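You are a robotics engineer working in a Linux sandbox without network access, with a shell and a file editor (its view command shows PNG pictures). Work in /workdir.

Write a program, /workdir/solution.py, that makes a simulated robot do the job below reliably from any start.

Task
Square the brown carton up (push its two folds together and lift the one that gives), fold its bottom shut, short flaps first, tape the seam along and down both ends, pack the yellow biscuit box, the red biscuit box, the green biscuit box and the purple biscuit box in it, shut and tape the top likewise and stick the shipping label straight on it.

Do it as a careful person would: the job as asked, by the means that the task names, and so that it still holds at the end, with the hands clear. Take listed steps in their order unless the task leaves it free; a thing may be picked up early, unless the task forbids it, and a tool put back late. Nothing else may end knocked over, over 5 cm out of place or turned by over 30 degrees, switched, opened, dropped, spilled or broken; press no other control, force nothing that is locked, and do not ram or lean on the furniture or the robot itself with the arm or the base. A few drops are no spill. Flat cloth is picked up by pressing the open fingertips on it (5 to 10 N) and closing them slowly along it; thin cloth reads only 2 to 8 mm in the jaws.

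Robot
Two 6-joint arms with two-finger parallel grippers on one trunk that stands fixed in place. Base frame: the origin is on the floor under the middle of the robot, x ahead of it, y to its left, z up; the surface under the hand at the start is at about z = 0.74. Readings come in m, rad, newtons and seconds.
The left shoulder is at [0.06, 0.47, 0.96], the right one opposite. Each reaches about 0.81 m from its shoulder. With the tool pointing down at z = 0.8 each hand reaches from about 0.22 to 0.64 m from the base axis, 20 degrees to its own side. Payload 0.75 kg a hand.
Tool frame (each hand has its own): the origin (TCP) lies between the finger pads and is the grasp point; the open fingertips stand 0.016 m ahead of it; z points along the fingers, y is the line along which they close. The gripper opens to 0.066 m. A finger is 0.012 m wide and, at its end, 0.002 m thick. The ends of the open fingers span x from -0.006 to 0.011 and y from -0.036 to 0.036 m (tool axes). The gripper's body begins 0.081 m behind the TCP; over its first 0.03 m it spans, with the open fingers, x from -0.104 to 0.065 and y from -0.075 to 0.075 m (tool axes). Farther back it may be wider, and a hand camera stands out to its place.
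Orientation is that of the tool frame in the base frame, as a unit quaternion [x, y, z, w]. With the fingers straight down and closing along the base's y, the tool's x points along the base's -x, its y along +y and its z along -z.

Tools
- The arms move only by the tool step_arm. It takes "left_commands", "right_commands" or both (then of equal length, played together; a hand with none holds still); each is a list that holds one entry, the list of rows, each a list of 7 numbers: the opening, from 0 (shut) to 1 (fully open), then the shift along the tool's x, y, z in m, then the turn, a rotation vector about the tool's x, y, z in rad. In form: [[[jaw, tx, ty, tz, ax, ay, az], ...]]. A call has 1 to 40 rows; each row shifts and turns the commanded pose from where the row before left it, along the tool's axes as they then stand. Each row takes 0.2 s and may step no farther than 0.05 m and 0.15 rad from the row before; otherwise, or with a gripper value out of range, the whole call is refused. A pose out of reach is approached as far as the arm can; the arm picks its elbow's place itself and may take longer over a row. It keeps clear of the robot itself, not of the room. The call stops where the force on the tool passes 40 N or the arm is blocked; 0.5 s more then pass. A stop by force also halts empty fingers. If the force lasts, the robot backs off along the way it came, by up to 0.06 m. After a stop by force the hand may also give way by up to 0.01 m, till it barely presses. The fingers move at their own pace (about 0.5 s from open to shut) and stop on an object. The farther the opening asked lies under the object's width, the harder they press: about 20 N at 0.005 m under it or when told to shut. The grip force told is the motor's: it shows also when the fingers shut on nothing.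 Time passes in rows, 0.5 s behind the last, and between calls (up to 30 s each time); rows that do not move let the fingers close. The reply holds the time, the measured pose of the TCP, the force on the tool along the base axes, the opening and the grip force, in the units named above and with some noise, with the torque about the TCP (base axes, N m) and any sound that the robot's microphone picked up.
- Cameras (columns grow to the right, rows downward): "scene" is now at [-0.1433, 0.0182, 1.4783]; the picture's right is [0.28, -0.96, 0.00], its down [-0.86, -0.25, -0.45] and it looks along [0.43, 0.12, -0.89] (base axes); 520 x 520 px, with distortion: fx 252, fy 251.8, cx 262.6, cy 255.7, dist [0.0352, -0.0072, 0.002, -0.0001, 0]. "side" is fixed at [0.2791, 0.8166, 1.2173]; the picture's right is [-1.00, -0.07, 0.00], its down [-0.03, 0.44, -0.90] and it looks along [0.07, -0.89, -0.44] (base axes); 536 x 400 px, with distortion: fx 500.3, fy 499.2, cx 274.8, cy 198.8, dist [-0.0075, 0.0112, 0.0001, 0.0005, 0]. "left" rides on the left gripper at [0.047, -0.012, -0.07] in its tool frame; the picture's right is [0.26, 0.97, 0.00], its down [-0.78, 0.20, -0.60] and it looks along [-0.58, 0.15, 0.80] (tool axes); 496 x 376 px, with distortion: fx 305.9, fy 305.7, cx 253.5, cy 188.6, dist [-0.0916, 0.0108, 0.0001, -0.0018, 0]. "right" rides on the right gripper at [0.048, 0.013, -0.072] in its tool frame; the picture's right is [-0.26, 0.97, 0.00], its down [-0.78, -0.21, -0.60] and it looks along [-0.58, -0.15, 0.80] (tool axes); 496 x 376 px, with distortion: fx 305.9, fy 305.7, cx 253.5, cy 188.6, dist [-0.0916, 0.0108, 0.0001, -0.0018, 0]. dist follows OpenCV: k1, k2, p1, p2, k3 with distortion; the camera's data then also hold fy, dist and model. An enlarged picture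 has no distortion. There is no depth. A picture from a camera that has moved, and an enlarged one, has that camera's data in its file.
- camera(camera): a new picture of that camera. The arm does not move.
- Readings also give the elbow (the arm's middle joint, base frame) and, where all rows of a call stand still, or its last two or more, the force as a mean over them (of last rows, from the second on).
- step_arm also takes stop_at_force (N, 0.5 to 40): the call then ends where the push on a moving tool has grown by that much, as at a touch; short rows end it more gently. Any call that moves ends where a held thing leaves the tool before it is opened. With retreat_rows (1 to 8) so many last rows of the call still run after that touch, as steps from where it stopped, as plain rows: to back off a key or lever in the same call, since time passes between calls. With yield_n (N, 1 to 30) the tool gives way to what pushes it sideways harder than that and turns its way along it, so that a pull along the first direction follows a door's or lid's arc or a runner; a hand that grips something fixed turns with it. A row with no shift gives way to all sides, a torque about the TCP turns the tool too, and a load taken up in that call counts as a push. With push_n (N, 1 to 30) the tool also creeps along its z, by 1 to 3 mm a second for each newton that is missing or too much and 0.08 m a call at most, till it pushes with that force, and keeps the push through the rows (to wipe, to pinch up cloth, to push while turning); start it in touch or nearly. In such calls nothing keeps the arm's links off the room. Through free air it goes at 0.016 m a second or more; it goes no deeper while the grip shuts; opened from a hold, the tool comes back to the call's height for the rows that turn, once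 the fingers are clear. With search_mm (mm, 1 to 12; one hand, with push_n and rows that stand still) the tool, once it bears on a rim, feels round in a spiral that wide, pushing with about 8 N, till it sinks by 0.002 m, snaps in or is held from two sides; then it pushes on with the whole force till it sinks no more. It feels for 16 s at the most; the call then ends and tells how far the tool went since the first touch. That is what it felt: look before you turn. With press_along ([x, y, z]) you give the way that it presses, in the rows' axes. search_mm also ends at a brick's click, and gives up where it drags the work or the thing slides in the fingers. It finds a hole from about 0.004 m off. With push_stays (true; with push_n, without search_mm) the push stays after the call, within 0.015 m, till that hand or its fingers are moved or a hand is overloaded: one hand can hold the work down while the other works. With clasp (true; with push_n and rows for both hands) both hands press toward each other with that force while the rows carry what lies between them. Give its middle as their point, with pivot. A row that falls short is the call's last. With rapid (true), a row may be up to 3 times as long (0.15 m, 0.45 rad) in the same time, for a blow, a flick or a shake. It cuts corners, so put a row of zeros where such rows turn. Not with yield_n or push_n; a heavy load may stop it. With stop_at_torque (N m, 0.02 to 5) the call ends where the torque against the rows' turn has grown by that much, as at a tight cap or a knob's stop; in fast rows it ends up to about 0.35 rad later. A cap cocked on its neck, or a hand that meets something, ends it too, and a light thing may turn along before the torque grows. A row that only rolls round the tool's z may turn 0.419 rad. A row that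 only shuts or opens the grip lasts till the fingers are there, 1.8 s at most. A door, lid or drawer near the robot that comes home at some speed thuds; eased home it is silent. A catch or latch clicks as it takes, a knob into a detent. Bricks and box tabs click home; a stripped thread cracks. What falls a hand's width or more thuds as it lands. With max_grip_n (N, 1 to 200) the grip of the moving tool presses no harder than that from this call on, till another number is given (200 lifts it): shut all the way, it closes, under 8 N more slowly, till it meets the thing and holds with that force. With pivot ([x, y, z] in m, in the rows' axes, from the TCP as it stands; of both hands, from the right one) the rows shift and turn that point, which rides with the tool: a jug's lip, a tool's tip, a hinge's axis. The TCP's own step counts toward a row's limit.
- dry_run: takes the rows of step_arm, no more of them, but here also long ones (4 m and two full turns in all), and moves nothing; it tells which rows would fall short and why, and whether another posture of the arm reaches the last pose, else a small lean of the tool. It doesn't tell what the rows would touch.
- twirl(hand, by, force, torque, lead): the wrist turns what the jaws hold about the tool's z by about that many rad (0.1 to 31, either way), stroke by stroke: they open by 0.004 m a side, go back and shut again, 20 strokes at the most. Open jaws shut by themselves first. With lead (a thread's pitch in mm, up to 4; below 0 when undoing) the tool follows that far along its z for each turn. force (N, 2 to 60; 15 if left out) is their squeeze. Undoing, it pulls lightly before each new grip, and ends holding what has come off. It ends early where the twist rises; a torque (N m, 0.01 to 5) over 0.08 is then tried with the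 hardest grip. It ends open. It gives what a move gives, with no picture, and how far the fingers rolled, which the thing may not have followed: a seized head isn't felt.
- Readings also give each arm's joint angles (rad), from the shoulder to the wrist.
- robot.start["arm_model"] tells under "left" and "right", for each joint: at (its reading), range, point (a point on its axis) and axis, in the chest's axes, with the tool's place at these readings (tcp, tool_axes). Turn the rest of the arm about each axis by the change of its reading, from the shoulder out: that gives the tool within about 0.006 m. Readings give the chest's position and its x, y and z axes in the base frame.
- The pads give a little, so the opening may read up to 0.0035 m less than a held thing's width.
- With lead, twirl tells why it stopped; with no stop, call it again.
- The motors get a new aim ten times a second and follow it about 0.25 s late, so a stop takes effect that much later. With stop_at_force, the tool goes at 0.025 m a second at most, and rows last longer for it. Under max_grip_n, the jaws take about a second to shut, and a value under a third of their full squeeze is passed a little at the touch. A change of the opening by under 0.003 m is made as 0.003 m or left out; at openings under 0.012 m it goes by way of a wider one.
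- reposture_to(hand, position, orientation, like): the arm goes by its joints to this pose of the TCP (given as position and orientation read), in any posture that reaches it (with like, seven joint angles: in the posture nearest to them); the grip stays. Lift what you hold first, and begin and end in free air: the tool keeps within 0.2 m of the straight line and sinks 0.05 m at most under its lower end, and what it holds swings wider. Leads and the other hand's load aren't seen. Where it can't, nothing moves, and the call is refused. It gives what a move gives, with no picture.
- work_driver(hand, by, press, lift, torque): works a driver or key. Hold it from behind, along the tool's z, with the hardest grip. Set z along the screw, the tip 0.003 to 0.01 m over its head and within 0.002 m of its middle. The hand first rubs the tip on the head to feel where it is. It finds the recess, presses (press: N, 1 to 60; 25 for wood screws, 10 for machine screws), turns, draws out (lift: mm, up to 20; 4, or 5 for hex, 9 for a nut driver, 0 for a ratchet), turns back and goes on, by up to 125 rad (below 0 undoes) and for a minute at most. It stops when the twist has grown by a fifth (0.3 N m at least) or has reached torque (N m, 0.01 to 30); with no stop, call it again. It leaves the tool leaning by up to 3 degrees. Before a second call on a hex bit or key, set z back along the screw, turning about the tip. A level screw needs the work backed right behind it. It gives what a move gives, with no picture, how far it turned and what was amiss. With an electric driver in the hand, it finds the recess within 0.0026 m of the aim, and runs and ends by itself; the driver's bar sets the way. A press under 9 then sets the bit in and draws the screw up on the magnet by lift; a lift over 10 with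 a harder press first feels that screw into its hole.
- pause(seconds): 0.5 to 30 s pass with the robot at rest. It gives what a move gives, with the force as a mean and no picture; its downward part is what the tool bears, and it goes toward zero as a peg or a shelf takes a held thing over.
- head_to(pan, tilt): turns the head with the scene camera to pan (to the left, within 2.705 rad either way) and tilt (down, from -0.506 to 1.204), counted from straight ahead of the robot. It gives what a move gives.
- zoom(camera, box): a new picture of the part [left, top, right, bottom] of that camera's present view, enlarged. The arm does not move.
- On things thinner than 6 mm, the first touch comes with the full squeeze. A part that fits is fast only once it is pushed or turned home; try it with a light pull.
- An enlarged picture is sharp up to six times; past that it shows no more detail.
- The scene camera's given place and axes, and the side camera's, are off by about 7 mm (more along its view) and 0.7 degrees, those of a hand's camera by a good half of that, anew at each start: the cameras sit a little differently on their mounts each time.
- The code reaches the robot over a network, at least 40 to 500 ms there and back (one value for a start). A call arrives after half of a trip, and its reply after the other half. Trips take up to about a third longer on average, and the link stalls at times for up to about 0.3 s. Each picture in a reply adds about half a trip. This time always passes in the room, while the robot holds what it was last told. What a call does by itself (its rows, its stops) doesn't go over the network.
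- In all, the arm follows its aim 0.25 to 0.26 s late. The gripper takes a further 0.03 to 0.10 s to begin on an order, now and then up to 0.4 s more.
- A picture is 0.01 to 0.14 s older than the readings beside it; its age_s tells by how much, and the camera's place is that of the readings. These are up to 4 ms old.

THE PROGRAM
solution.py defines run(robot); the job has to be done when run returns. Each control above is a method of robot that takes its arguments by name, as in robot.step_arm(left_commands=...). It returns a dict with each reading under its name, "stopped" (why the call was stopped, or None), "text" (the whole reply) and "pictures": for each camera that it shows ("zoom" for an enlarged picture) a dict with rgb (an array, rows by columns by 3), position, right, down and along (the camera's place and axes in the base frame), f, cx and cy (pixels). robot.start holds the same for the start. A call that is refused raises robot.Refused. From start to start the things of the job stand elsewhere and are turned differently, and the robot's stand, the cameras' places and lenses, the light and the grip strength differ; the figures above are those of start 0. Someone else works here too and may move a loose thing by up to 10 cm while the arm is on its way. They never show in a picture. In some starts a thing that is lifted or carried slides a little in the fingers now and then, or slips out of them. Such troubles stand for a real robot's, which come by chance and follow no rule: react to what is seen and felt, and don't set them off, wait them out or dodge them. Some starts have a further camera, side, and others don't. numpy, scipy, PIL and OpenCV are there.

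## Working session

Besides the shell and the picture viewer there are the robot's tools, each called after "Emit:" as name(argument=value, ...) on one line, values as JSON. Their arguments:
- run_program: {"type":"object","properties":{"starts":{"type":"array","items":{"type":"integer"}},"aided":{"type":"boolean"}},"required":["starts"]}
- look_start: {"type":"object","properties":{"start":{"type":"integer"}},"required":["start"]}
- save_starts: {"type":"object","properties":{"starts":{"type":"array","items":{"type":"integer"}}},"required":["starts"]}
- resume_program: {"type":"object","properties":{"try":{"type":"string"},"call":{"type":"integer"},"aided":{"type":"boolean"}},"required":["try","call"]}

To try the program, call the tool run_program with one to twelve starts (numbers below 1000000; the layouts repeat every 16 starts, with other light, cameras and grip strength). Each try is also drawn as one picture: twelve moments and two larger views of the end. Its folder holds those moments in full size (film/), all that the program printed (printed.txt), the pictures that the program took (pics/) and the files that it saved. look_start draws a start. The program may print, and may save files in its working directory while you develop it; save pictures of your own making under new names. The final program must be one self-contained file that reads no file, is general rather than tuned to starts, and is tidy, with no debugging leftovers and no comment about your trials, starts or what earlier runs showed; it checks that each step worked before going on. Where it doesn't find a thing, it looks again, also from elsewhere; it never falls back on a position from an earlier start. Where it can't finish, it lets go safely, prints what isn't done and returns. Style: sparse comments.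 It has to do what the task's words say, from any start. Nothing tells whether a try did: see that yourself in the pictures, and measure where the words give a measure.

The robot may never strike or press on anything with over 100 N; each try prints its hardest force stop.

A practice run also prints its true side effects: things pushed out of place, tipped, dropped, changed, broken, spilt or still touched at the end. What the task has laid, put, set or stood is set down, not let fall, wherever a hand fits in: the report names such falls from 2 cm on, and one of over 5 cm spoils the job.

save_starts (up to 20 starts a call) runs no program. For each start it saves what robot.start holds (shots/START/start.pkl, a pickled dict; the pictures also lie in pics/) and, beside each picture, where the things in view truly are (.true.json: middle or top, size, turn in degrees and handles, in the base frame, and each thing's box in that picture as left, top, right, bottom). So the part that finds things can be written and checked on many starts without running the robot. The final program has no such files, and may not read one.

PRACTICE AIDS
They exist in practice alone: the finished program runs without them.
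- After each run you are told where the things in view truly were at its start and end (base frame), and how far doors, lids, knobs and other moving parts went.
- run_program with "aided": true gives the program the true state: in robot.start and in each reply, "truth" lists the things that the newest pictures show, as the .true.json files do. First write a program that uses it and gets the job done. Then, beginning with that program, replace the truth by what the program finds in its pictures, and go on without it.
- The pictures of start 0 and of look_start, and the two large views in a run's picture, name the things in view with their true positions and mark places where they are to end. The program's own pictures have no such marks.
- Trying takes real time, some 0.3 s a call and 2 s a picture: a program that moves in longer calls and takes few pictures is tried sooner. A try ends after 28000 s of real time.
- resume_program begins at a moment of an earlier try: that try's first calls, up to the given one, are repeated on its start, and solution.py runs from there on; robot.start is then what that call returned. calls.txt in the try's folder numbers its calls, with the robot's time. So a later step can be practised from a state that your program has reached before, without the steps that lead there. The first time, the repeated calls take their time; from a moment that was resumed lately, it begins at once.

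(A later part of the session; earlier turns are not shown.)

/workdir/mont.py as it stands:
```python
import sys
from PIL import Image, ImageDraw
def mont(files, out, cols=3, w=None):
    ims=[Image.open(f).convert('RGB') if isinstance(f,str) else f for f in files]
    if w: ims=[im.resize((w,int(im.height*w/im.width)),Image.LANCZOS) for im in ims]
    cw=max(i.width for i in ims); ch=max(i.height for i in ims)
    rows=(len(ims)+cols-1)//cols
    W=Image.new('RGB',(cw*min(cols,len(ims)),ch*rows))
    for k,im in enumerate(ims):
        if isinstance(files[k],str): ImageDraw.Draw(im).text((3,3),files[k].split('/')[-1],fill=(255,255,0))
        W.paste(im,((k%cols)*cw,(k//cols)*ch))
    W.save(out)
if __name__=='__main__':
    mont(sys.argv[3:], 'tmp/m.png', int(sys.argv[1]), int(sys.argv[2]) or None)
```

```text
truly, at the start (base frame, m): brown carton middle [0.364, -0.065, 0.742], turned -101.0 degrees; yellow biscuit box middle [0.561, -0.026, 0.756], turned -134.0 degrees; brown carton inside top [0.325, -0.057, 0.811], turned -101.0 degrees; red biscuit box middle [0.371, 0.125, 0.756], turned -65.0 degrees; green biscuit box middle [0.526, -0.167, 0.756], turned -2.0 degrees; purple biscuit box middle [0.511, -0.259, 0.756], turned 1.0 degrees; shipping label middle [0.496, 0.124, 0.815], turned -85.0 degrees; brown carton back wall middle [0.338, -0.197, 0.75], turned to 178.0 degrees (shut 90.0, open 0.0); brown carton back top flap middle [0.416, -0.213, 0.75], turned to 0.0 degrees (shut 90.0, open 0.0); brown carton right wall middle [0.331, -0.229, 0.744], turned to 2.0 degrees (shut 90.0, open 0.0); brown carton right top flap middle [0.406, -0.244, 0.744], turned to -0.0 degrees (shut 90.0, open 0.0); brown carton back bottom flap middle [0.259, -0.181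, 0.75], turned to 0.0 degrees (shut 90.0, open 0.0); brown carton right bottom flap middle [0.257, -0.214, 0.744], turned to -0.0 degrees (shut 90.0, open 0.0); brown carton front top flap middle [0.443, -0.08, 0.742], turned to 0.0 degrees (shut 90.0, open 0.0); brown carton left wall middle [0.37, -0.033, 0.748], turned to 2.0 degrees (shut 90.0, open 0.0); brown carton left top flap middle [0.445, -0.048, 0.748], turned to 0.0 degrees (shut 90.0, open 0.0)
truly, at the end (base frame, m): brown carton middle [0.43, 0.004, 0.787], turned -62.0 degrees; yellow biscuit box middle [0.351, 0.041, 0.764], turned -152.0 degrees; brown carton inside top [0.369, -0.028, 0.748], turned -62.0 degrees; red biscuit box middle [0.381, -0.012, 0.76], turned -152.0 degrees; green biscuit box middle [0.418, -0.075, 0.764], turned 24.0 degrees; purple biscuit box middle [0.385, -0.019, 0.793], turned 27.0 degrees; shipping label middle [0.34, -0.042, 0.835], turned -152.0 degrees; tiffin handle middle [0.32, 0.545, 0.769], turned -90.0 degrees; black thumb nut middle [0.25, 0.513, 0.749], turned -90.0 degrees; cashew cookie middle [0.283, 0.403, 0.759], turned -90.0 degrees; baked pineapple tart middle [0.341, 0.403, 0.759], turned 51.0 degrees; baked pineapple tart middle [0.283, 0.345, 0.759], turned 4.0 degrees; chocolate tart middle [0.399, 0.403, 0.759], turned 4.0 degrees; chocolate tart middle [0.341, 0.345, 0.759], turned -43.0 degrees; red tape gun middle [0.38, -0.39, 0.769], turned -1.0 degrees; tiffin carrier base middle [0.44, 0.55, 0.803], turned -90.0 degrees
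truly, parts that move: brown carton back wall turns from 90 (shut) to 0 (open) degrees: 178 at the start, 45 to 178 on the way, 89.6 at the end; brown carton back top flap turns from 90 (shut) to 0 (open) degrees: 0 at the start, 0 to 90.4 on the way, 90.3 at the end; brown carton right wall turns from 90 (shut) to 0 (open) degrees: 2 at the start, 2 to 135 on the way, 90.4 at the end; brown carton right top flap turns from 90 (shut) to 0 (open) degrees: -0 at the start, -1.3 to 134.6 on the way, 90 at the end; brown carton back bottom flap turns from 90 (shut) to 0 (open) degrees: 0 at the start, -1.2 to 90.4 on the way, 90 at the end; brown carton right bottom flap turns from 90 (shut) to 0 (open) degrees: -0 at the start, -1 to 141.8 on the way, 89.7 at the end; brown carton front top flap turns from 90 (shut) to 0 (open) degrees: 0 at the start, -73.8 to 90.4 on the way, 90 at the end; brown carton left wall turns from 90 (shut) to 0 (open) degrees: 2 at the start, 2 to 135 on the way, 90.4 at the end
While taping the top: stopped in row 8 (right hand): the held thing left the tool; the commanded pose is now the measured one.
Done.

start 165: the program ran to its end; ended at 1524 s after 821 calls; force stops 0; side effects: none; picture: runs/147_start165/film.png
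truly, at the start (base frame, m): brown carton middle [0.33, -0.098, 0.742], turned -90.0 degrees; yellow biscuit box middle [0.515, -0.037, 0.756], turned 2.0 degrees; brown carton inside top [0.29, -0.098, 0.811], turned -90.0 degrees; red biscuit box middle [0.515, -0.121, 0.756], turned -1.0 degrees; green biscuit box middle [0.515, -0.205, 0.756], turned 1.0 degrees; purple biscuit box middle [0.498, -0.303, 0.756], turned 60.0 degrees; shipping label middle [0.433, 0.1, 0.815], turned -90.0 degrees; red tape gun middle [0.383, -0.427, 0.769], turned 0.0 degrees; brown carton right top flap middle [0.406, -0.265, 0.744], turned to -0.0 degrees (shut 90.0, open 0.0); brown carton back top flap middle [0.41, -0.232, 0.75], turned to 0.0 degrees (shut 90.0, open 0.0); brown carton right wall middle [0.33, -0.265, 0.744], turned to 2.0 degrees (shut 90.0, open 0.0); brown carton back wall middle [0.33, -0.232, 0.75], turned to 178.0 degrees (shut 90.0, open 0.0); brown carton left bottom flap middle [0.254, -0.065, 0.748], turned to 0.0 degrees (shut 90.0, open 0.0); brown carton left wall middle [0.33, -0.065, 0.748], turned to 2.0 degrees (shut 90.0, open 0.0); brown carton right bottom flap middle [0.254, -0.265, 0.744], turned to -0.0 degrees (shut 90.0, open 0.0); brown carton back bottom flap middle [0.25, -0.232, 0.75], turned to 0.0 degrees (shut 90.0, open 0.0)
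truly, at the end (base frame, m): brown carton middle [0.414, 0.006, 0.787], turned -60.0 degrees; yellow biscuit box middle [0.335, 0.039, 0.764], turned 31.0 degrees; brown carton inside top [0.354, -0.029, 0.748], turned -60.0 degrees; red biscuit box middle [0.369, -0.013, 0.76], turned 28.0 degrees; green biscuit box middle [0.4, -0.074, 0.764], turned 27.0 degrees; purple biscuit box middle [0.368, -0.019, 0.793], turned 29.0 degrees; shipping label middle [0.378, -0.013, 0.835], turned -150.0 degrees; tiffin handle middle [0.32, 0.495, 0.769], turned -90.0 degrees; black thumb nut middle [0.25, 0.463, 0.749], turned -90.0 degrees; cashew cookie middle [0.283, 0.353, 0.759], turned -90.0 degrees; red tape gun middle [0.386, -0.429, 0.769], turned -11.0 degrees; baked pineapple tart middle [0.341, 0.353, 0.759], turned 51.0 degrees; yellow tiffin tier middle [0.295, 0.65, 0.755], turned 0.0 degrees; tiffin carrier base middle [0.44, 0.5, 0.803], turned -90.0 degrees; chocolate tart middle [0.399, 0.353, 0.759], turned 4.0 degrees; baked pineapple tart middle [0.283, 0.295, 0.759], turned 4.0 degrees
truly, parts that move: brown carton right top flap turns from 90 (shut) to 0 (open) degrees: -0 at the start, -0.5 to 134.7 on the way, 89.8 at the end; brown carton back top flap turns from 90 (shut) to 0 (open) degrees: 0 at the start, -1.3 to 90.4 on the way, 90.1 at the end; brown carton right wall turns from 90 (shut) to 0 (open) degrees: 2 at the start, 2 to 135 on the way, 90.1 at the end; brown carton back wall turns from 90 (shut) to 0 (open) degrees: 178 at the start, 45 to 178 on the way, 89.9 at the end; brown carton left bottom flap turns from 90 (shut) to 0 (open) degrees: 0 at the start, 0 to 142 on the way, 89.7 at the end; brown carton left wall turns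 from 90 (shut) to 0 (open) degrees: 2 at the start, 2 to 135 on the way, 90.1 at the end; brown carton right bottom flap turns from 90 (shut) to 0 (open) degrees: -0 at the start, -0 to 141.4 on the way, 89.7 at the end; brown carton back bottom flap turns from 90 (shut) to 0 (open) degrees: 0 at the start, -1.5 to 90.4 on the way, 90 at the end
While taping the bottom: stopped in row 6 (right hand): the held thing left the tool; the commanded pose is now the measured one.
Done.

start 166: the program ran to its end; ended at 1508 s after 787 calls; force stops 0; side effects: none; picture: runs/147_start166/film.png
truly, at the start (base frame, m): brown carton middle [0.367, -0.024, 0.742], turned -114.0 degrees; yellow biscuit box middle [0.523, 0.175, 0.756], turned 85.0 degrees; brown carton inside top [0.331, -0.008, 0.811], turned -114.0 degrees; red biscuit box middle [0.538, 0.074, 0.756], turned -81.0 degrees; green biscuit box middle [0.541, -0.069, 0.756], turned -31.0 degrees; purple biscuit box middle [0.534, -0.194, 0.756], turned -35.0 degrees; shipping label middle [0.345, 0.192, 0.815], turned -82.0 degrees; label feeder middle [0.382, 0.197, 0.777], turned -82.0 degrees; brown carton back wall middle [0.313, -0.147, 0.75], turned to 178.0 degrees (shut 90.0, open 0.0); brown carton back top flap middle [0.386, -0.179, 0.75], turned to 0.0 degrees (shut 90.0, open 0.0); brown carton back bottom flap middle [0.239, -0.115, 0.75], turned to 0.0 degrees (shut 90.0, open 0.0); brown carton left wall middle [0.38, 0.006, 0.748], turned to 2.0 degrees (shut 90.0, open 0.0); brown carton left bottom flap middle [0.31, 0.037, 0.748], turned to 0.0 degrees (shut 90.0, open 0.0); brown carton right bottom flap middle [0.23, -0.146, 0.744], turned to -0.0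 degrees (shut 90.0, open 0.0); brown carton front top flap middle [0.44, -0.056, 0.742], turned to 0.0 degrees (shut 90.0, open 0.0); brown carton front bottom flap middle [0.294, 0.009, 0.742], turned to 0.0 degrees (shut 90.0, open 0.0)
truly, at the end (base frame, m): brown carton middle [0.436, 0.004, 0.787], turned -61.0 degrees; yellow biscuit box middle [0.356, 0.038, 0.764], turned 30.0 degrees; brown carton inside top [0.375, -0.03, 0.748], turned -61.0 degrees; red biscuit box middle [0.388, -0.016, 0.76], turned 28.0 degrees; green biscuit box middle [0.425, -0.078, 0.764], turned 23.0 degrees; purple biscuit box middle [0.393, -0.019, 0.793], turned -151.0 degrees; shipping label middle [0.4, -0.014, 0.835], turned -152.0 degrees; cashew cookie middle [0.283, 0.453, 0.759], turned -90.0 degrees; tiffin handle middle [0.32, 0.595, 0.769], turned -90.0 degrees; baked pineapple tart middle [0.341, 0.453, 0.759], turned 51.0 degrees; black thumb nut middle [0.25, 0.563, 0.749], turned -90.0 degrees; baked pineapple tart middle [0.283, 0.395, 0.759], turned 4.0 degrees; chocolate tart middle [0.341, 0.395, 0.759], turned -43.0 degrees; chocolate tart middle [0.399, 0.453, 0.759], turned 4.0 degrees; chocolate tart middle [0.283, 0.337, 0.759], turned -90.0 degrees; chocolate tart middle [0.399, 0.395, 0.759], turned 51.0 degrees
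truly, parts that move: brown carton back wall turns from 90 (shut) to 0 (open) degrees: 178 at the start, 45 to 178 on the way, 90.1 at the end; brown carton back top flap turns from 90 (shut) to 0 (open) degrees: 0 at the start, -1.5 to 90.4 on the way, 90.1 at the end; brown carton back bottom flap turns from 90 (shut) to 0 (open) degrees: 0 at the start, -0.1 to 90.4 on the way, 90 at the end; brown carton left wall turns from 90 (shut) to 0 (open) degrees: 2 at the start, 2 to 135 on the way, 89.9 at the end; brown carton left bottom flap turns from 90 (shut) to 0 (open) degrees: 0 at the start, 0 to 142.2 on the way, 89.7 at the end; brown carton right bottom flap turns from 90 (shut) to 0 (open) degrees: -0 at the start, -1.5 to 141.8 on the way, 89.7 at the end; brown carton front top flap turns from 90 (shut) to 0 (open) degrees: 0 at the start, -74.3 to 90.4 on the way, 90.2 at the end; brown carton front bottom flap turns from 90 (shut) to 0 (open) degrees: 0 at the start, -1.3 to 90.4 on the way, 90 at the end
While packing the boxes: the purple box has been moved.
Done.
```

```bash
cd /workdir; timeout 200 python3 sheet.py 147; ls -la tmp/*.png | sort -k8 | tail -3; cat sheet.py | head -30
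```

```text
-rw-r--r-- 1 agent agent 1627121 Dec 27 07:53 tmp/scenes3.png
-rw-r--r-- 1 agent agent 2200546 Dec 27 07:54 tmp/scenes.png
-rw-r--r-- 1 agent agent 1500711 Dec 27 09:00 tmp/m2.png
# python3 sheet.py RUN [starts]: bottom seam, its ends, top seam, its ends, label -> tmp/m.png
import sys,glob,json,os,numpy as np
from PIL import Image,ImageDraw
run=sys.argv[1]; dirs=sorted(glob.glob(f'/workdir/runs/{run}_start*'),key=lambda d:int(d.split('start')[1]))
if len(sys.argv)>2: dirs=[d for d in dirs if d.split('start')[1] in sys.argv[2:]]
W,H=170,130; rows=[]
for d in dirs:
    fs=sorted(glob.glob(d+'/pics/*.png'),key=lambda f:int(os.path.basename(f).split('_')[0])); row=[]
    for a,b,c in zip(fs,fs[1:],fs[2:]):
        if a.endswith('zoom.png') and b.endswith('left.png') and c.endswith('right.png') and int(os.path.basename(b).split('_')[0])>250: row.append((a,b,c))
    rows.append((d.split('start')[1],[f for t in (row[:1]+row[1:][-1:] if len(row)<3 else [row[-2] if int(os.path.basename(row[-1][0]).split('_')[0])-int(os.path.basename(row[-2][0]).split('_')[0])>250 else row[0],row[-1]]) for f in t]+[fs[-1]],len(row)))
im=Image.new('RGB',(7*W,H*len(rows)))
for r,(s,fs,n) in enumerate(rows):
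    for c,f in enumerate(fs):
        p=Image.open(f).convert('RGB'); w,h=p.size
        p=p.crop((0,int(.12*h),w,int(.88*h))) if 'zoom' in f else p.crop((int(.2*w),int(.12*h),int(.8*w),int(.72*h)))
        im.paste(p.resize((W,H),Image.LANCZOS),(c*W,r*H))
    ImageDraw.Draw(im).text((2,r*H),f'{s} n={n}',fill='yellow')
im.save('/workdir/tmp/m.png')
```

```bash
cd /workdir && grep -n "def label" -A 62 solution.py | sed -n 1,150p; grep -n "def peel" -A 75 solution.py; ls runs/147_start158/pics | grep png | tail -75 | tr '\n' ' '
```

```text
1125:    def label(self):
1126-        def elsewhere(view):
1127-            return self.spots("feeder", view, ["white"], LABEL_TOP, LABEL[:2], range(-45, 46, 5), 4)
1128-
1129-        self.find("feeder", feeder_parts, self.last.get("feeder"), (0.006, 0.006, 5), 0.12, elsewhere)
1130-        label = self.seen["feeder"][0]
1131-        self.rig.room["label"] = part(label.T, -0.012 * Z, [*LABEL[:2], 0.024])
1132-        self.rig.room["feeder"] = part(label.T, [0.038, 0, -0.038], [0.118, 0.118, 0.074])
1133-        return label.T
1134-
1135-    def whiteness(self, T, length, width):
1136-        """How much of a patch about T is white."""
1137-        view = self.zoom(T[:3, 3], 0.14)
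1138-        P = [[[x, y, 0] for x in steps(-length / 2, length / 2, 0.004)] for y in steps(-width / 2, width / 2, 0.004)]
1139-        return view.likeness(view.sample(view.project(at(T, P))), "white").mean()
1140-
1141-    def on_feeder(self):
1142-        return self.whiteness(self.seen["feeder"][0].T @ flat(0.02, 0, 0, 0), 0.04, 0.05) > 0.3
1143-
1144-    def loose_label(self, L, shift, yaw, tilt=0.01):
1145-        """The label near L, given the doubts about its place, turn and tilt."""
1146-        def moved(x, y, yaw, roll, slope):
1147-            return motion(at(L, -0.033 * X), x, y, 0, 0, 0, yaw) @ L @ motion(-0.033 * X, 0, 0, 0, roll, slope, 0)
1148-
1149-        doubt, guess = (shift, shift, yaw, tilt, tilt), [0] * 5
1150-        return moved(*self.find("label", lambda *p: [Block(moved(*p), LABEL, "white")], guess, doubt, 0.11, lambda _: [guess], 0.35))
1151-
1152-    def surroundings(self):
1153-        """Enter the instruction board and the things of other jobs in the room."""
1154-        def elsewhere(_):
1155-            return [(x, y, 0) for x in (0.61, 0.67) for y in np.linspace(-0.25, 0.15, 5)]
1156-
1157-        self.find("board", board_parts, None, (0.02, 0.03, 3), 0.3, elsewhere, 0.3)
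1158-        self.rig.room["board"] = part(self.seen["board"][0].T, [0.01, 0, 0], [0.024, 0.42, 0.31])
1159-        view, P = self.overview(), plane(TABLE)
1160-        coloured = (np.ptp(view.sample(view.project(P)), axis=2) > 0.2) & self.unhidden(view, P)
1161-        other = cv2.erode(coloured.astype(np.uint8), np.ones((3, 3))) > 0
1162-        edge = P[other & (P[..., 1] > 0.1) & (P[..., 0] < 0.55), 1].min(initial=0.6) - 0.006
1163-        self.rig.room["low things"] = Block(flat(0.38, edge + 0.3, TABLE + 0.015, 0), [0.4, 0.6, 0.03])
1164-        self.rig.room["tall things"] = Block(flat(0.5, edge + 0.5, TABLE + 0.07, 0), [0.6, 0.6, 0.14])
1165-
1166-    def shoot(self, hand, lookouts):
1167-        """Pictures from those of the postures that the arm gets to."""
1168-        shots = []
1169-        for q in lookouts:
1170-            with suppress(Failed):
1171-                self.rig.travel(hand, q)
1172-                self.rig.go(hand, self.rig.goal(hand), rest=2)
1173-                shots.append(self.snap(hand))
1174-        self.rig.park(hand)
1175-        return shots
1176-
1177-    def snap(self, hand):
1178-        return self.rig.joints(hand), self.robot.camera(camera=hand)["pictures"][hand]
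1179-
1180-    def hand_view(self, hand, shot, faults=None):
1181-        q, pic = shot
1182-        fix = inv(pose_for(hand, q, FAULTLESS) @ self.rated[hand]) @ pose_for(hand, q, faults) @ self.mount[hand]
1183-        return View(pic, fix, self.grey[hand])
1184-
1185-    def lookouts(self, hand, target, count=12, toward=-Z, within=66):
1186-        """Varied postures in free air from which the hand's camera sees target, looking roughly in one direction."""
1187-        rng, ray, found = np.random.default_rng(1), self.rated[hand][:3, :3] @ unit([0, -0.25, 1]), []
1964:    def peel(self, L, pitch, yaw):
1965-        """Pinch the label's free end and lift it off the feeder."""
1966-        rig = self.rig
1967-        way = [L @ flat(-0.033 - back, 0, up, 0) @ pincer(pitch, yaw, depth) for back, up, depth in
1968-               ((0, 0.005, -0.035), (0, 0.005, 0), (0.01, 0.022, 0), (0.03, 0.07, 0))]
1969-        rig.go("left", jaw=0.45)
1970-        rig.room["shut carton"] = rig.room["carton"]
1971-        rig.enter("left", way)
1972-        self.sight.confirm("feeder")
1973-        rig.room.pop("label", None)
1974-        rig.settle("left")
1975-        rig.go("left", way[1], speed=0.02, rest=1)
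1976-        self.label_yaw = yaw
1977-        rig.go("left", jaw=0, rest=2)
1978-        rig.go("left", way[2:], speed=0.035, rest=1)
1979-        del rig.room["shut carton"]
1980-
1981-    def lay_label(self, goal, yaw, slope, roll):
1982-        """Lower the label about its far end, pin that down with the right hand and let go."""
1983-        rig, aimed, clear = self.rig, goal, 0.015 + 0.03 * abs(sin(roll))
1984-
1985-        def hanging(T, rise, up):
1986-            return T @ frame(turn(X, roll) @ turn(Y, rise), [0.045, 0, up]) @ frame(None, [-0.045, 0, 0])
1987-
1988-        def pinch(rise, up=0.0, back=0.0):
1989-            T = hanging(aimed, rise, up) @ frame(turn(Y, slope - rise), [-0.033, 0, 0]) @ pincer(0, yaw, 0)
1990-            return shifted(T, -back * unit(T[:3, 2] * [1, 1, 0]))
1991-
1992-        def far_end(L):
1993-            """Where it will lie; its width steers it more than its length."""
1994-            return flat(*at(L, 0.045 * X)[:2], 0, yaw_of(L) + 0.75 * wrap(yaw_of(L @ frame(turn(Z, 90))) - 90 - yaw_of(L)))
1995-
1996-        droop = slope + 7
1997-        rig.rate(body(self.C, 0.003).gap(hand_points(pinch(7), 0)) / 0.005, "left hand and carton")
1998-        rig.enter("left", [pinch(droop, clear), pinch(7), pinch(7, 0.06, 0.09)])
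1999-        for gain in (1, 0.6):
2000-            rig.place(left=pinch(droop, clear))
2001-            try:
2002-                seen = self.sight.loose_label(hanging(goal, droop, clear), 0.004, 4, 4)
2003-            except Failed:
2004-                if self.sight.on_feeder():
2005-                    raise
2006-                break
2007-            aimed = blend(aimed, far_end(goal) @ inv(far_end(seen)) @ aimed, gain)
2008-        rig.go("right", jaw=0.45)
2009-        rig.enter("right", [dabber(goal, 0.06, 0.06), dabber(goal, 0.028, 0)])
2010-        rig.place(left=pinch(droop, clear))
2011-        self.label_yaw = None
2012-        rig.go("left", [pinch(rise) for rise in np.linspace(droop, 7, 5)], speed=0.03, rest=1)
2013-        rig.place(right=dabber(goal, 0.028, 0.015), speed=0.1)
2014-        rig.go("right", dabber(goal, 0.028, 0), speed=0.03, push=-6 * Z, rest=2)
2015-        rig.go("left", pinch(7, 0.003), jaw=0.15, rest=1)
2016-        rig.go("left", pinch(7, 0.006, 0.03), speed=0.03, rest=1)
2017-        rig.go("left", pinch(7, 0.06, 0.09), speed=0.1)
2018-        self.rig.park("left")
2019-        for along in (0.0, -0.03):
2020-            rig.go("right", shifted(rig.goal("right"), 0.012 * Z), speed=0.05, push=np.zeros(3))
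2021-            rig.place(right=dabber(goal, along, 0.012), speed=0.06, within=0.002)
2022-            rig.go("right", dabber(goal, along, 0), speed=0.03, push=-6 * Z, rest=2)
2023-        rig.go("right", shifted(rig.goal("right"), 0.05 * Z), speed=0.05, push=np.zeros(3))
2024-
2025-
2026-def apart(A, B):
2027-    """The distance between two places of the carton, a degree counting as two millimetres."""
2028-    return np.linalg.norm((A - B)[:2, 3]) + 0.002 * abs(wrap(yaw_of(A) - yaw_of(B)))
2029-
2030-
2031-def taping_places(C, xs=(), ys=steps(-0.075, 0.015, 0.015), yaws=(30, 24, 36)):
2032-    """Places for the standing carton, beginning with those where the gun is worked most easily."""
2033-    usual = 0.37 if C[2, 3] < UPSIDE_DOWN else 0.32
2034-    xs = xs if len(xs) else usual + steps(-0.012, 0.024, 0.012)
2035-    best = ranked(lambda x, y, yaw: abs(x - usual) + abs(y + 0.03) + 0.002 * abs(yaw - 30), xs, ys, yaws)
2036-    return [(flat(x, y, C[2, 3], yaw),) for x, y, yaw in best]
2037-
2038-
2039-class Job(Moves):
697_zoom.png 705_zoom.png 710_zoom.png 717_zoom.png 720_zoom.png 722_zoom.png 740_zoom.png 741_zoom.png 743_zoom.png 749_zoom.png 752_zoom.png 755_zoom.png 762_zoom.png 767_zoom.png 771_zoom.png 787_zoom.png 788_zoom.png 789_zoom.png 793_left.png 798_right.png 800_zoom.png 801_zoom.png 802_zoom.png 803_zoom.png 807_zoom.png 814_zoom.png 820_zoom.png 821_zoom.png 822_zoom.png 825_zoom.png 848_zoom.png 849_zoom.png 850_zoom.png 861_zoom.png 862_zoom.png 863_zoom.png 864_zoom.png 865_zoom.png 866_zoom.png 867_zoom.png 871_left.png 876_right.png 881_zoom.png 888_zoom.png 892_zoom.png 893_zoom.png 894_zoom.png 895_zoom.png 899_right.png 905_zoom.png 906_zoom.png 907_zoom.png 908_zoom.png 913_right.png 915_zoom.png 939_zoom.png 940_zoom.png 941_zoom.png 951_zoom.png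 952_zoom.png 953_zoom.png 954_zoom.png 955_zoom.png 956_zoom.png 957_zoom.png 961_left.png 967_right.png 972_zoom.png 978_zoom.png 981_zoom.png 982_zoom.png 983_zoom.png 984_zoom.png 988_right.png 990_zoom.png 
```

View /workdir/tmp/m.png

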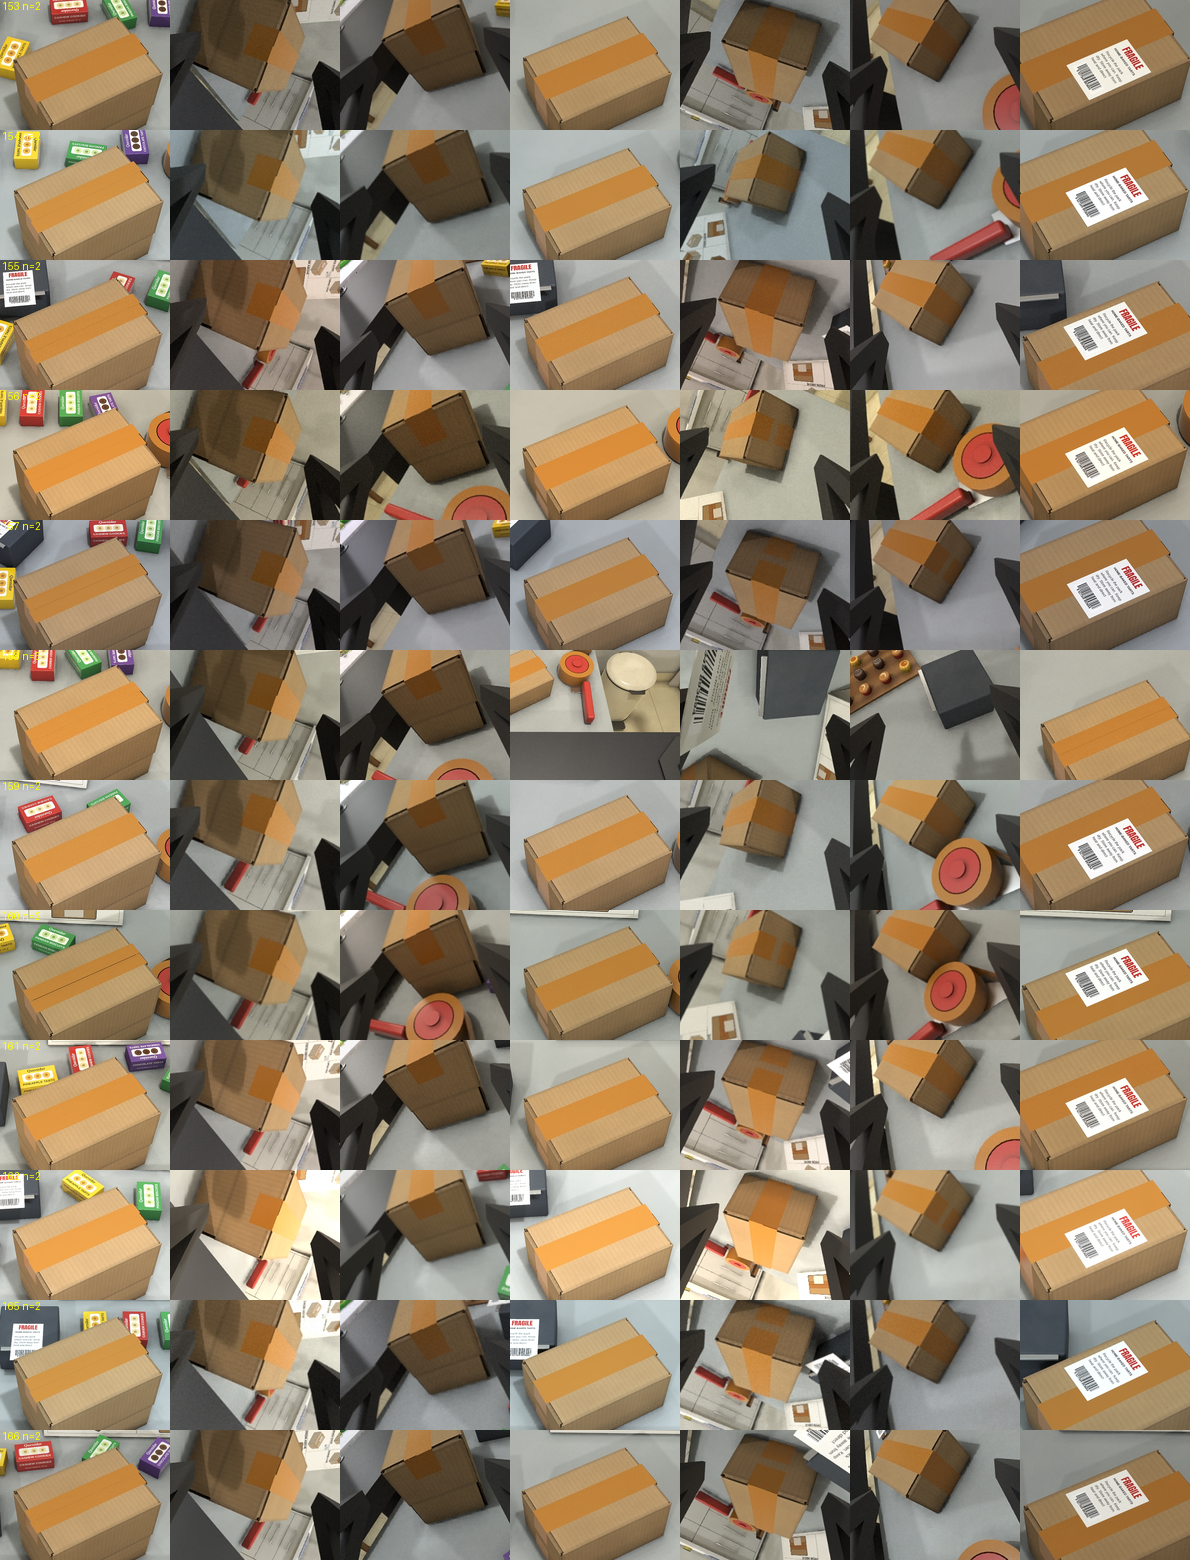

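```bash
cd /workdir && grep -n "def stick" -A 50 solution.py; grep -n "def recover" -A 32 solution.py; python3 -c "
import mont,glob,os
fs=sorted(glob.glob('runs/147_start158/pics/*.png'),key=lambda f:int(os.path.basename(f).split('_')[0]))
print([os.path.basename(f)[:-4] for f in fs if int(os.path.basename(f).split('_')[0])>=1000])
"
```

```text
2449:    def stick_label(self):
2450:        def stick(job, pitch, yaw):
2451-            job.peel(L, pitch, yaw)
2452-            lay(job, yaw)
2453-
2454-        def lay(job, yaw):
2455-            C = job.look(None, SHUT)
2456-            ways = ranked(lambda side, slope, roll: 5 * side + slope + 2 * roll, (-1, 1), (25, 32, 39), (0, 7, 14, 21) if yaw else (0,))
2457-            job.perform(Job.lay_label, [(place(C, side), yaw, slope, -roll * np.sign(yaw)) for side, slope, roll in ways])
2458-            job.rig.park()
2459-
2460-        def place(C, side):
2461-            return C @ flat(0.032 * side - 0.002, 0, 0.003, -90)
2462-
2463-        def stuck():
2464-            C = self.look(None, SHUT)
2465-            return [place(C, side) for side in (-1, 1) if self.sight.whiteness(place(C, side), *LABEL[:2]) > 0.25]
2466-
2467-        if self.label_yaw is not None and not self.sight.on_feeder():
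2468-            lay(self, self.label_yaw)
2469-        elif not stuck():
2470-            L = self.sight.label()
2471-            self.perform(stick, ranked(lambda pitch, yaw: abs(pitch - 30) + abs(yaw), (30, 24, 36, 42), steps(-60, 30, 15)))
2472-        for goal in stuck()[:1]:
2473-            del self.sight.seen["carton"]
2474-            if abs(wrap(yaw_of(self.sight.loose_label(goal, 0.008, 8)) - yaw_of(goal))) > 8:
2475-                raise Failed("the label is stuck on crookedly")
2476-            return
2477-        raise Failed("the label is not on the carton")
2478-
2479-
2480-SLOTS = (0.053,), (-0.016, 0.02, 0.007), (-0.054,), (0.002,)
2481-WORK = {"finding the things": Job.prepare, "squaring the carton": Job.square_up, "standing it bottom up": Job.bottom_up,
2482-        "folding the bottom": Job.fold, "taping the bottom": Job.tape, "tipping it over": Job.tip_over,
2483-        "standing it top up": Job.top_up, "opening it wide": Job.open_wide, "packing the boxes": Job.pack,
2484-        "folding the top": Job.fold, "taping the top": Job.tape, "sticking the label on": Job.stick_label}
2485-
2486-
2487-def run(robot):
2488-    rig = Rig(robot)
2489-    job = Job(rig, Sight(rig))
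2490-    names, work = list(WORK), list(WORK.values())
2491-    packing, mishaps = work.index(Job.pack), (Failed, job.rig.robot.Refused, ValueError, IndexError, KeyError)
2492-    for n in range(len(work)):
2493-        job.next, job.creased = None, False
2494-        for _ in range(5):
2495-            try:
2496-                if 0 < n < packing:
2497-                    job.watch()
2498-                    job.make_room(*work[n:packing if n == 1 else n + 1])
2499-                work[n](job)
2500-                break
2093:    def recover(self):
2094-        """After a mishap: stop pushing, put down what is still held and take the hands away."""
2095-        rig = self.rig
2096-        with suppress(Failed):
2097-            rig.move(push=dict.fromkeys(HANDS, 0 * Z), rest=2)
2098-        rig.room.pop("shut carton", None)
2099-        for hand, arm in rig.arms.items():
2100-            if rig.opening(hand) < 0.012 or arm.jaw > 0:
2101-                rig.load[hand] = []
2102-            with suppress(Failed):
2103-                if hand == "left" and self.label_yaw is not None:
2104-                    rig.go(hand, jaw=0, rest=3)
2105-                elif not rig.load[hand]:
2106-                    rig.go(hand, jaw=np.clip((rig.opening(hand) + 0.015) / 0.066, 0.3, 1), rest=2)
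2107-        for hand in HANDS:
2108-            back = -rig.goal(hand)[:3, 2] * (not rig.load[hand])
2109-            for away in (0.02 * Z + 0.05 * back, 0.05 * Z):
2110-                with suppress(Failed):
2111-                    rig.go(hand, shifted(rig.goal(hand), away), speed=0.08)
2112-        for hand in 2 * sorted(HANDS, key=lambda h: not rig.load[h]):
2113-            with suppress(Failed):
2114-                if rig.load[hand] and rig.load[hand][0].colour:
2115-                    self.put_down(hand, self.taken_at)
2116-                elif rig.load[hand]:
2117-                    rig.enter(hand, carrying(SWING))
2118-                    self.put_gun_back()
2119-                rig.park(hand)
2120-
2121-    def around(self, *but):
2122-        return [block for name, block in self.rig.room.items() if name not in but]
2123-
2124-    def ways_to_take(self, name, kinds):
2125-        ways = islice(grips(self.rig.room[name], self.around(name), kinds), 20)
['1014_zoom', '1015_zoom', '1016_zoom', '1027_zoom', '1028_zoom', '1029_zoom', '1030_zoom', '1031_zoom', '1032_zoom', '1033_zoom', '1037_left', '1042_right', '1047_zoom', '1054_zoom', '1060_zoom', '1061_zoom', '1062_zoom', '1066_zoom', '1091_zoom', '1092_zoom', '1093_zoom', '1103_zoom', '1104_zoom', '1105_zoom', '1106_zoom', '1107_zoom', '1108_zoom', '1109_zoom', '1113_left', '1118_right', '1123_zoom', '1130_zoom', '1136_zoom', '1141_zoom', '1166_zoom', '1167_zoom', '1168_zoom']
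```

```bash
cd /workdir && python3 mont.py 4 400 runs/147_start158/pics/{802,807,814,820,821,822,825,848,849,850}_zoom.png runs/147_start158/pics/{871,1113}_left.png && cp tmp/m.png tmp/m158.png; timeout 150 python3 tmp/lab.py 147 2>&1 | tail -14; cmp solution.py tmp/final_147.py && echo "solution.py is the version of run 147"; python3 -c "import ast;ast.parse(open('solution.py').read())"; grep -n "open(\|pickle\|truth\|np.load\|imread\|imwrite" solution.py
```

```text
solution.py is the version of run 147
```

View /workdir/tmp/m158.png

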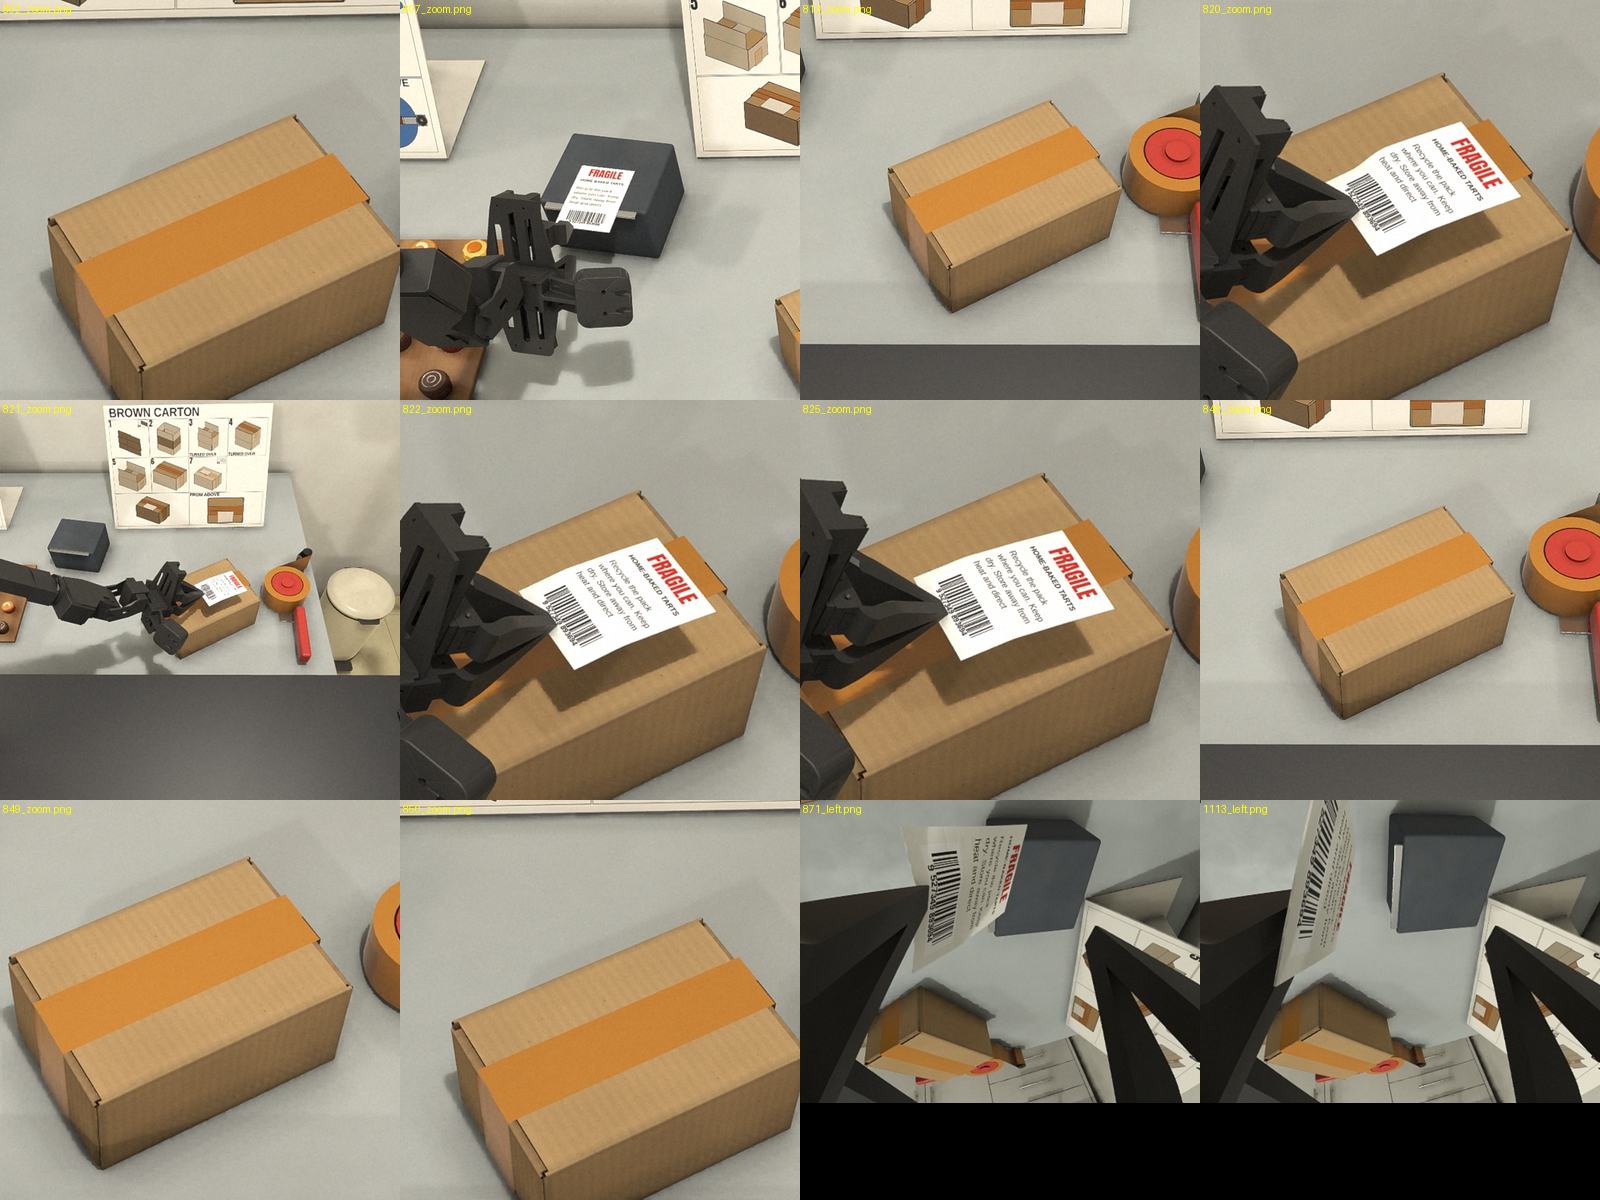

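View /workdir/tmp/m.png

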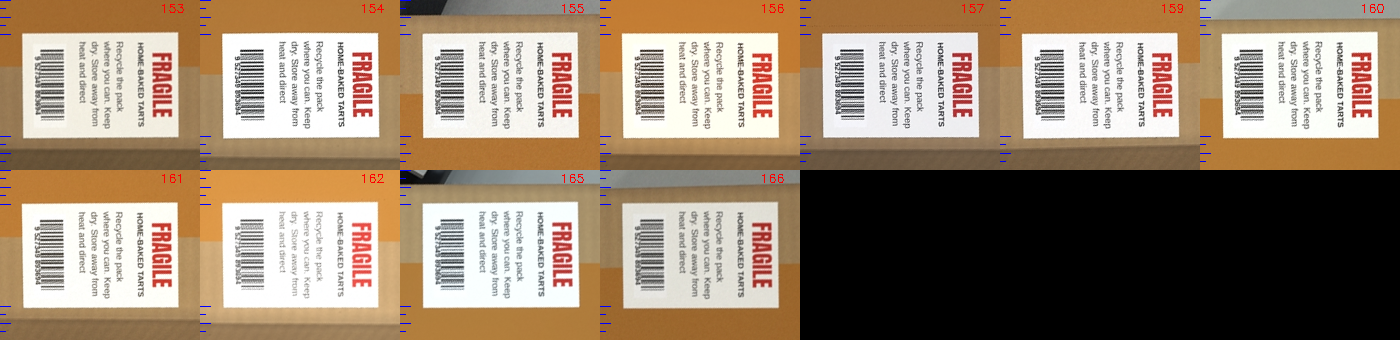

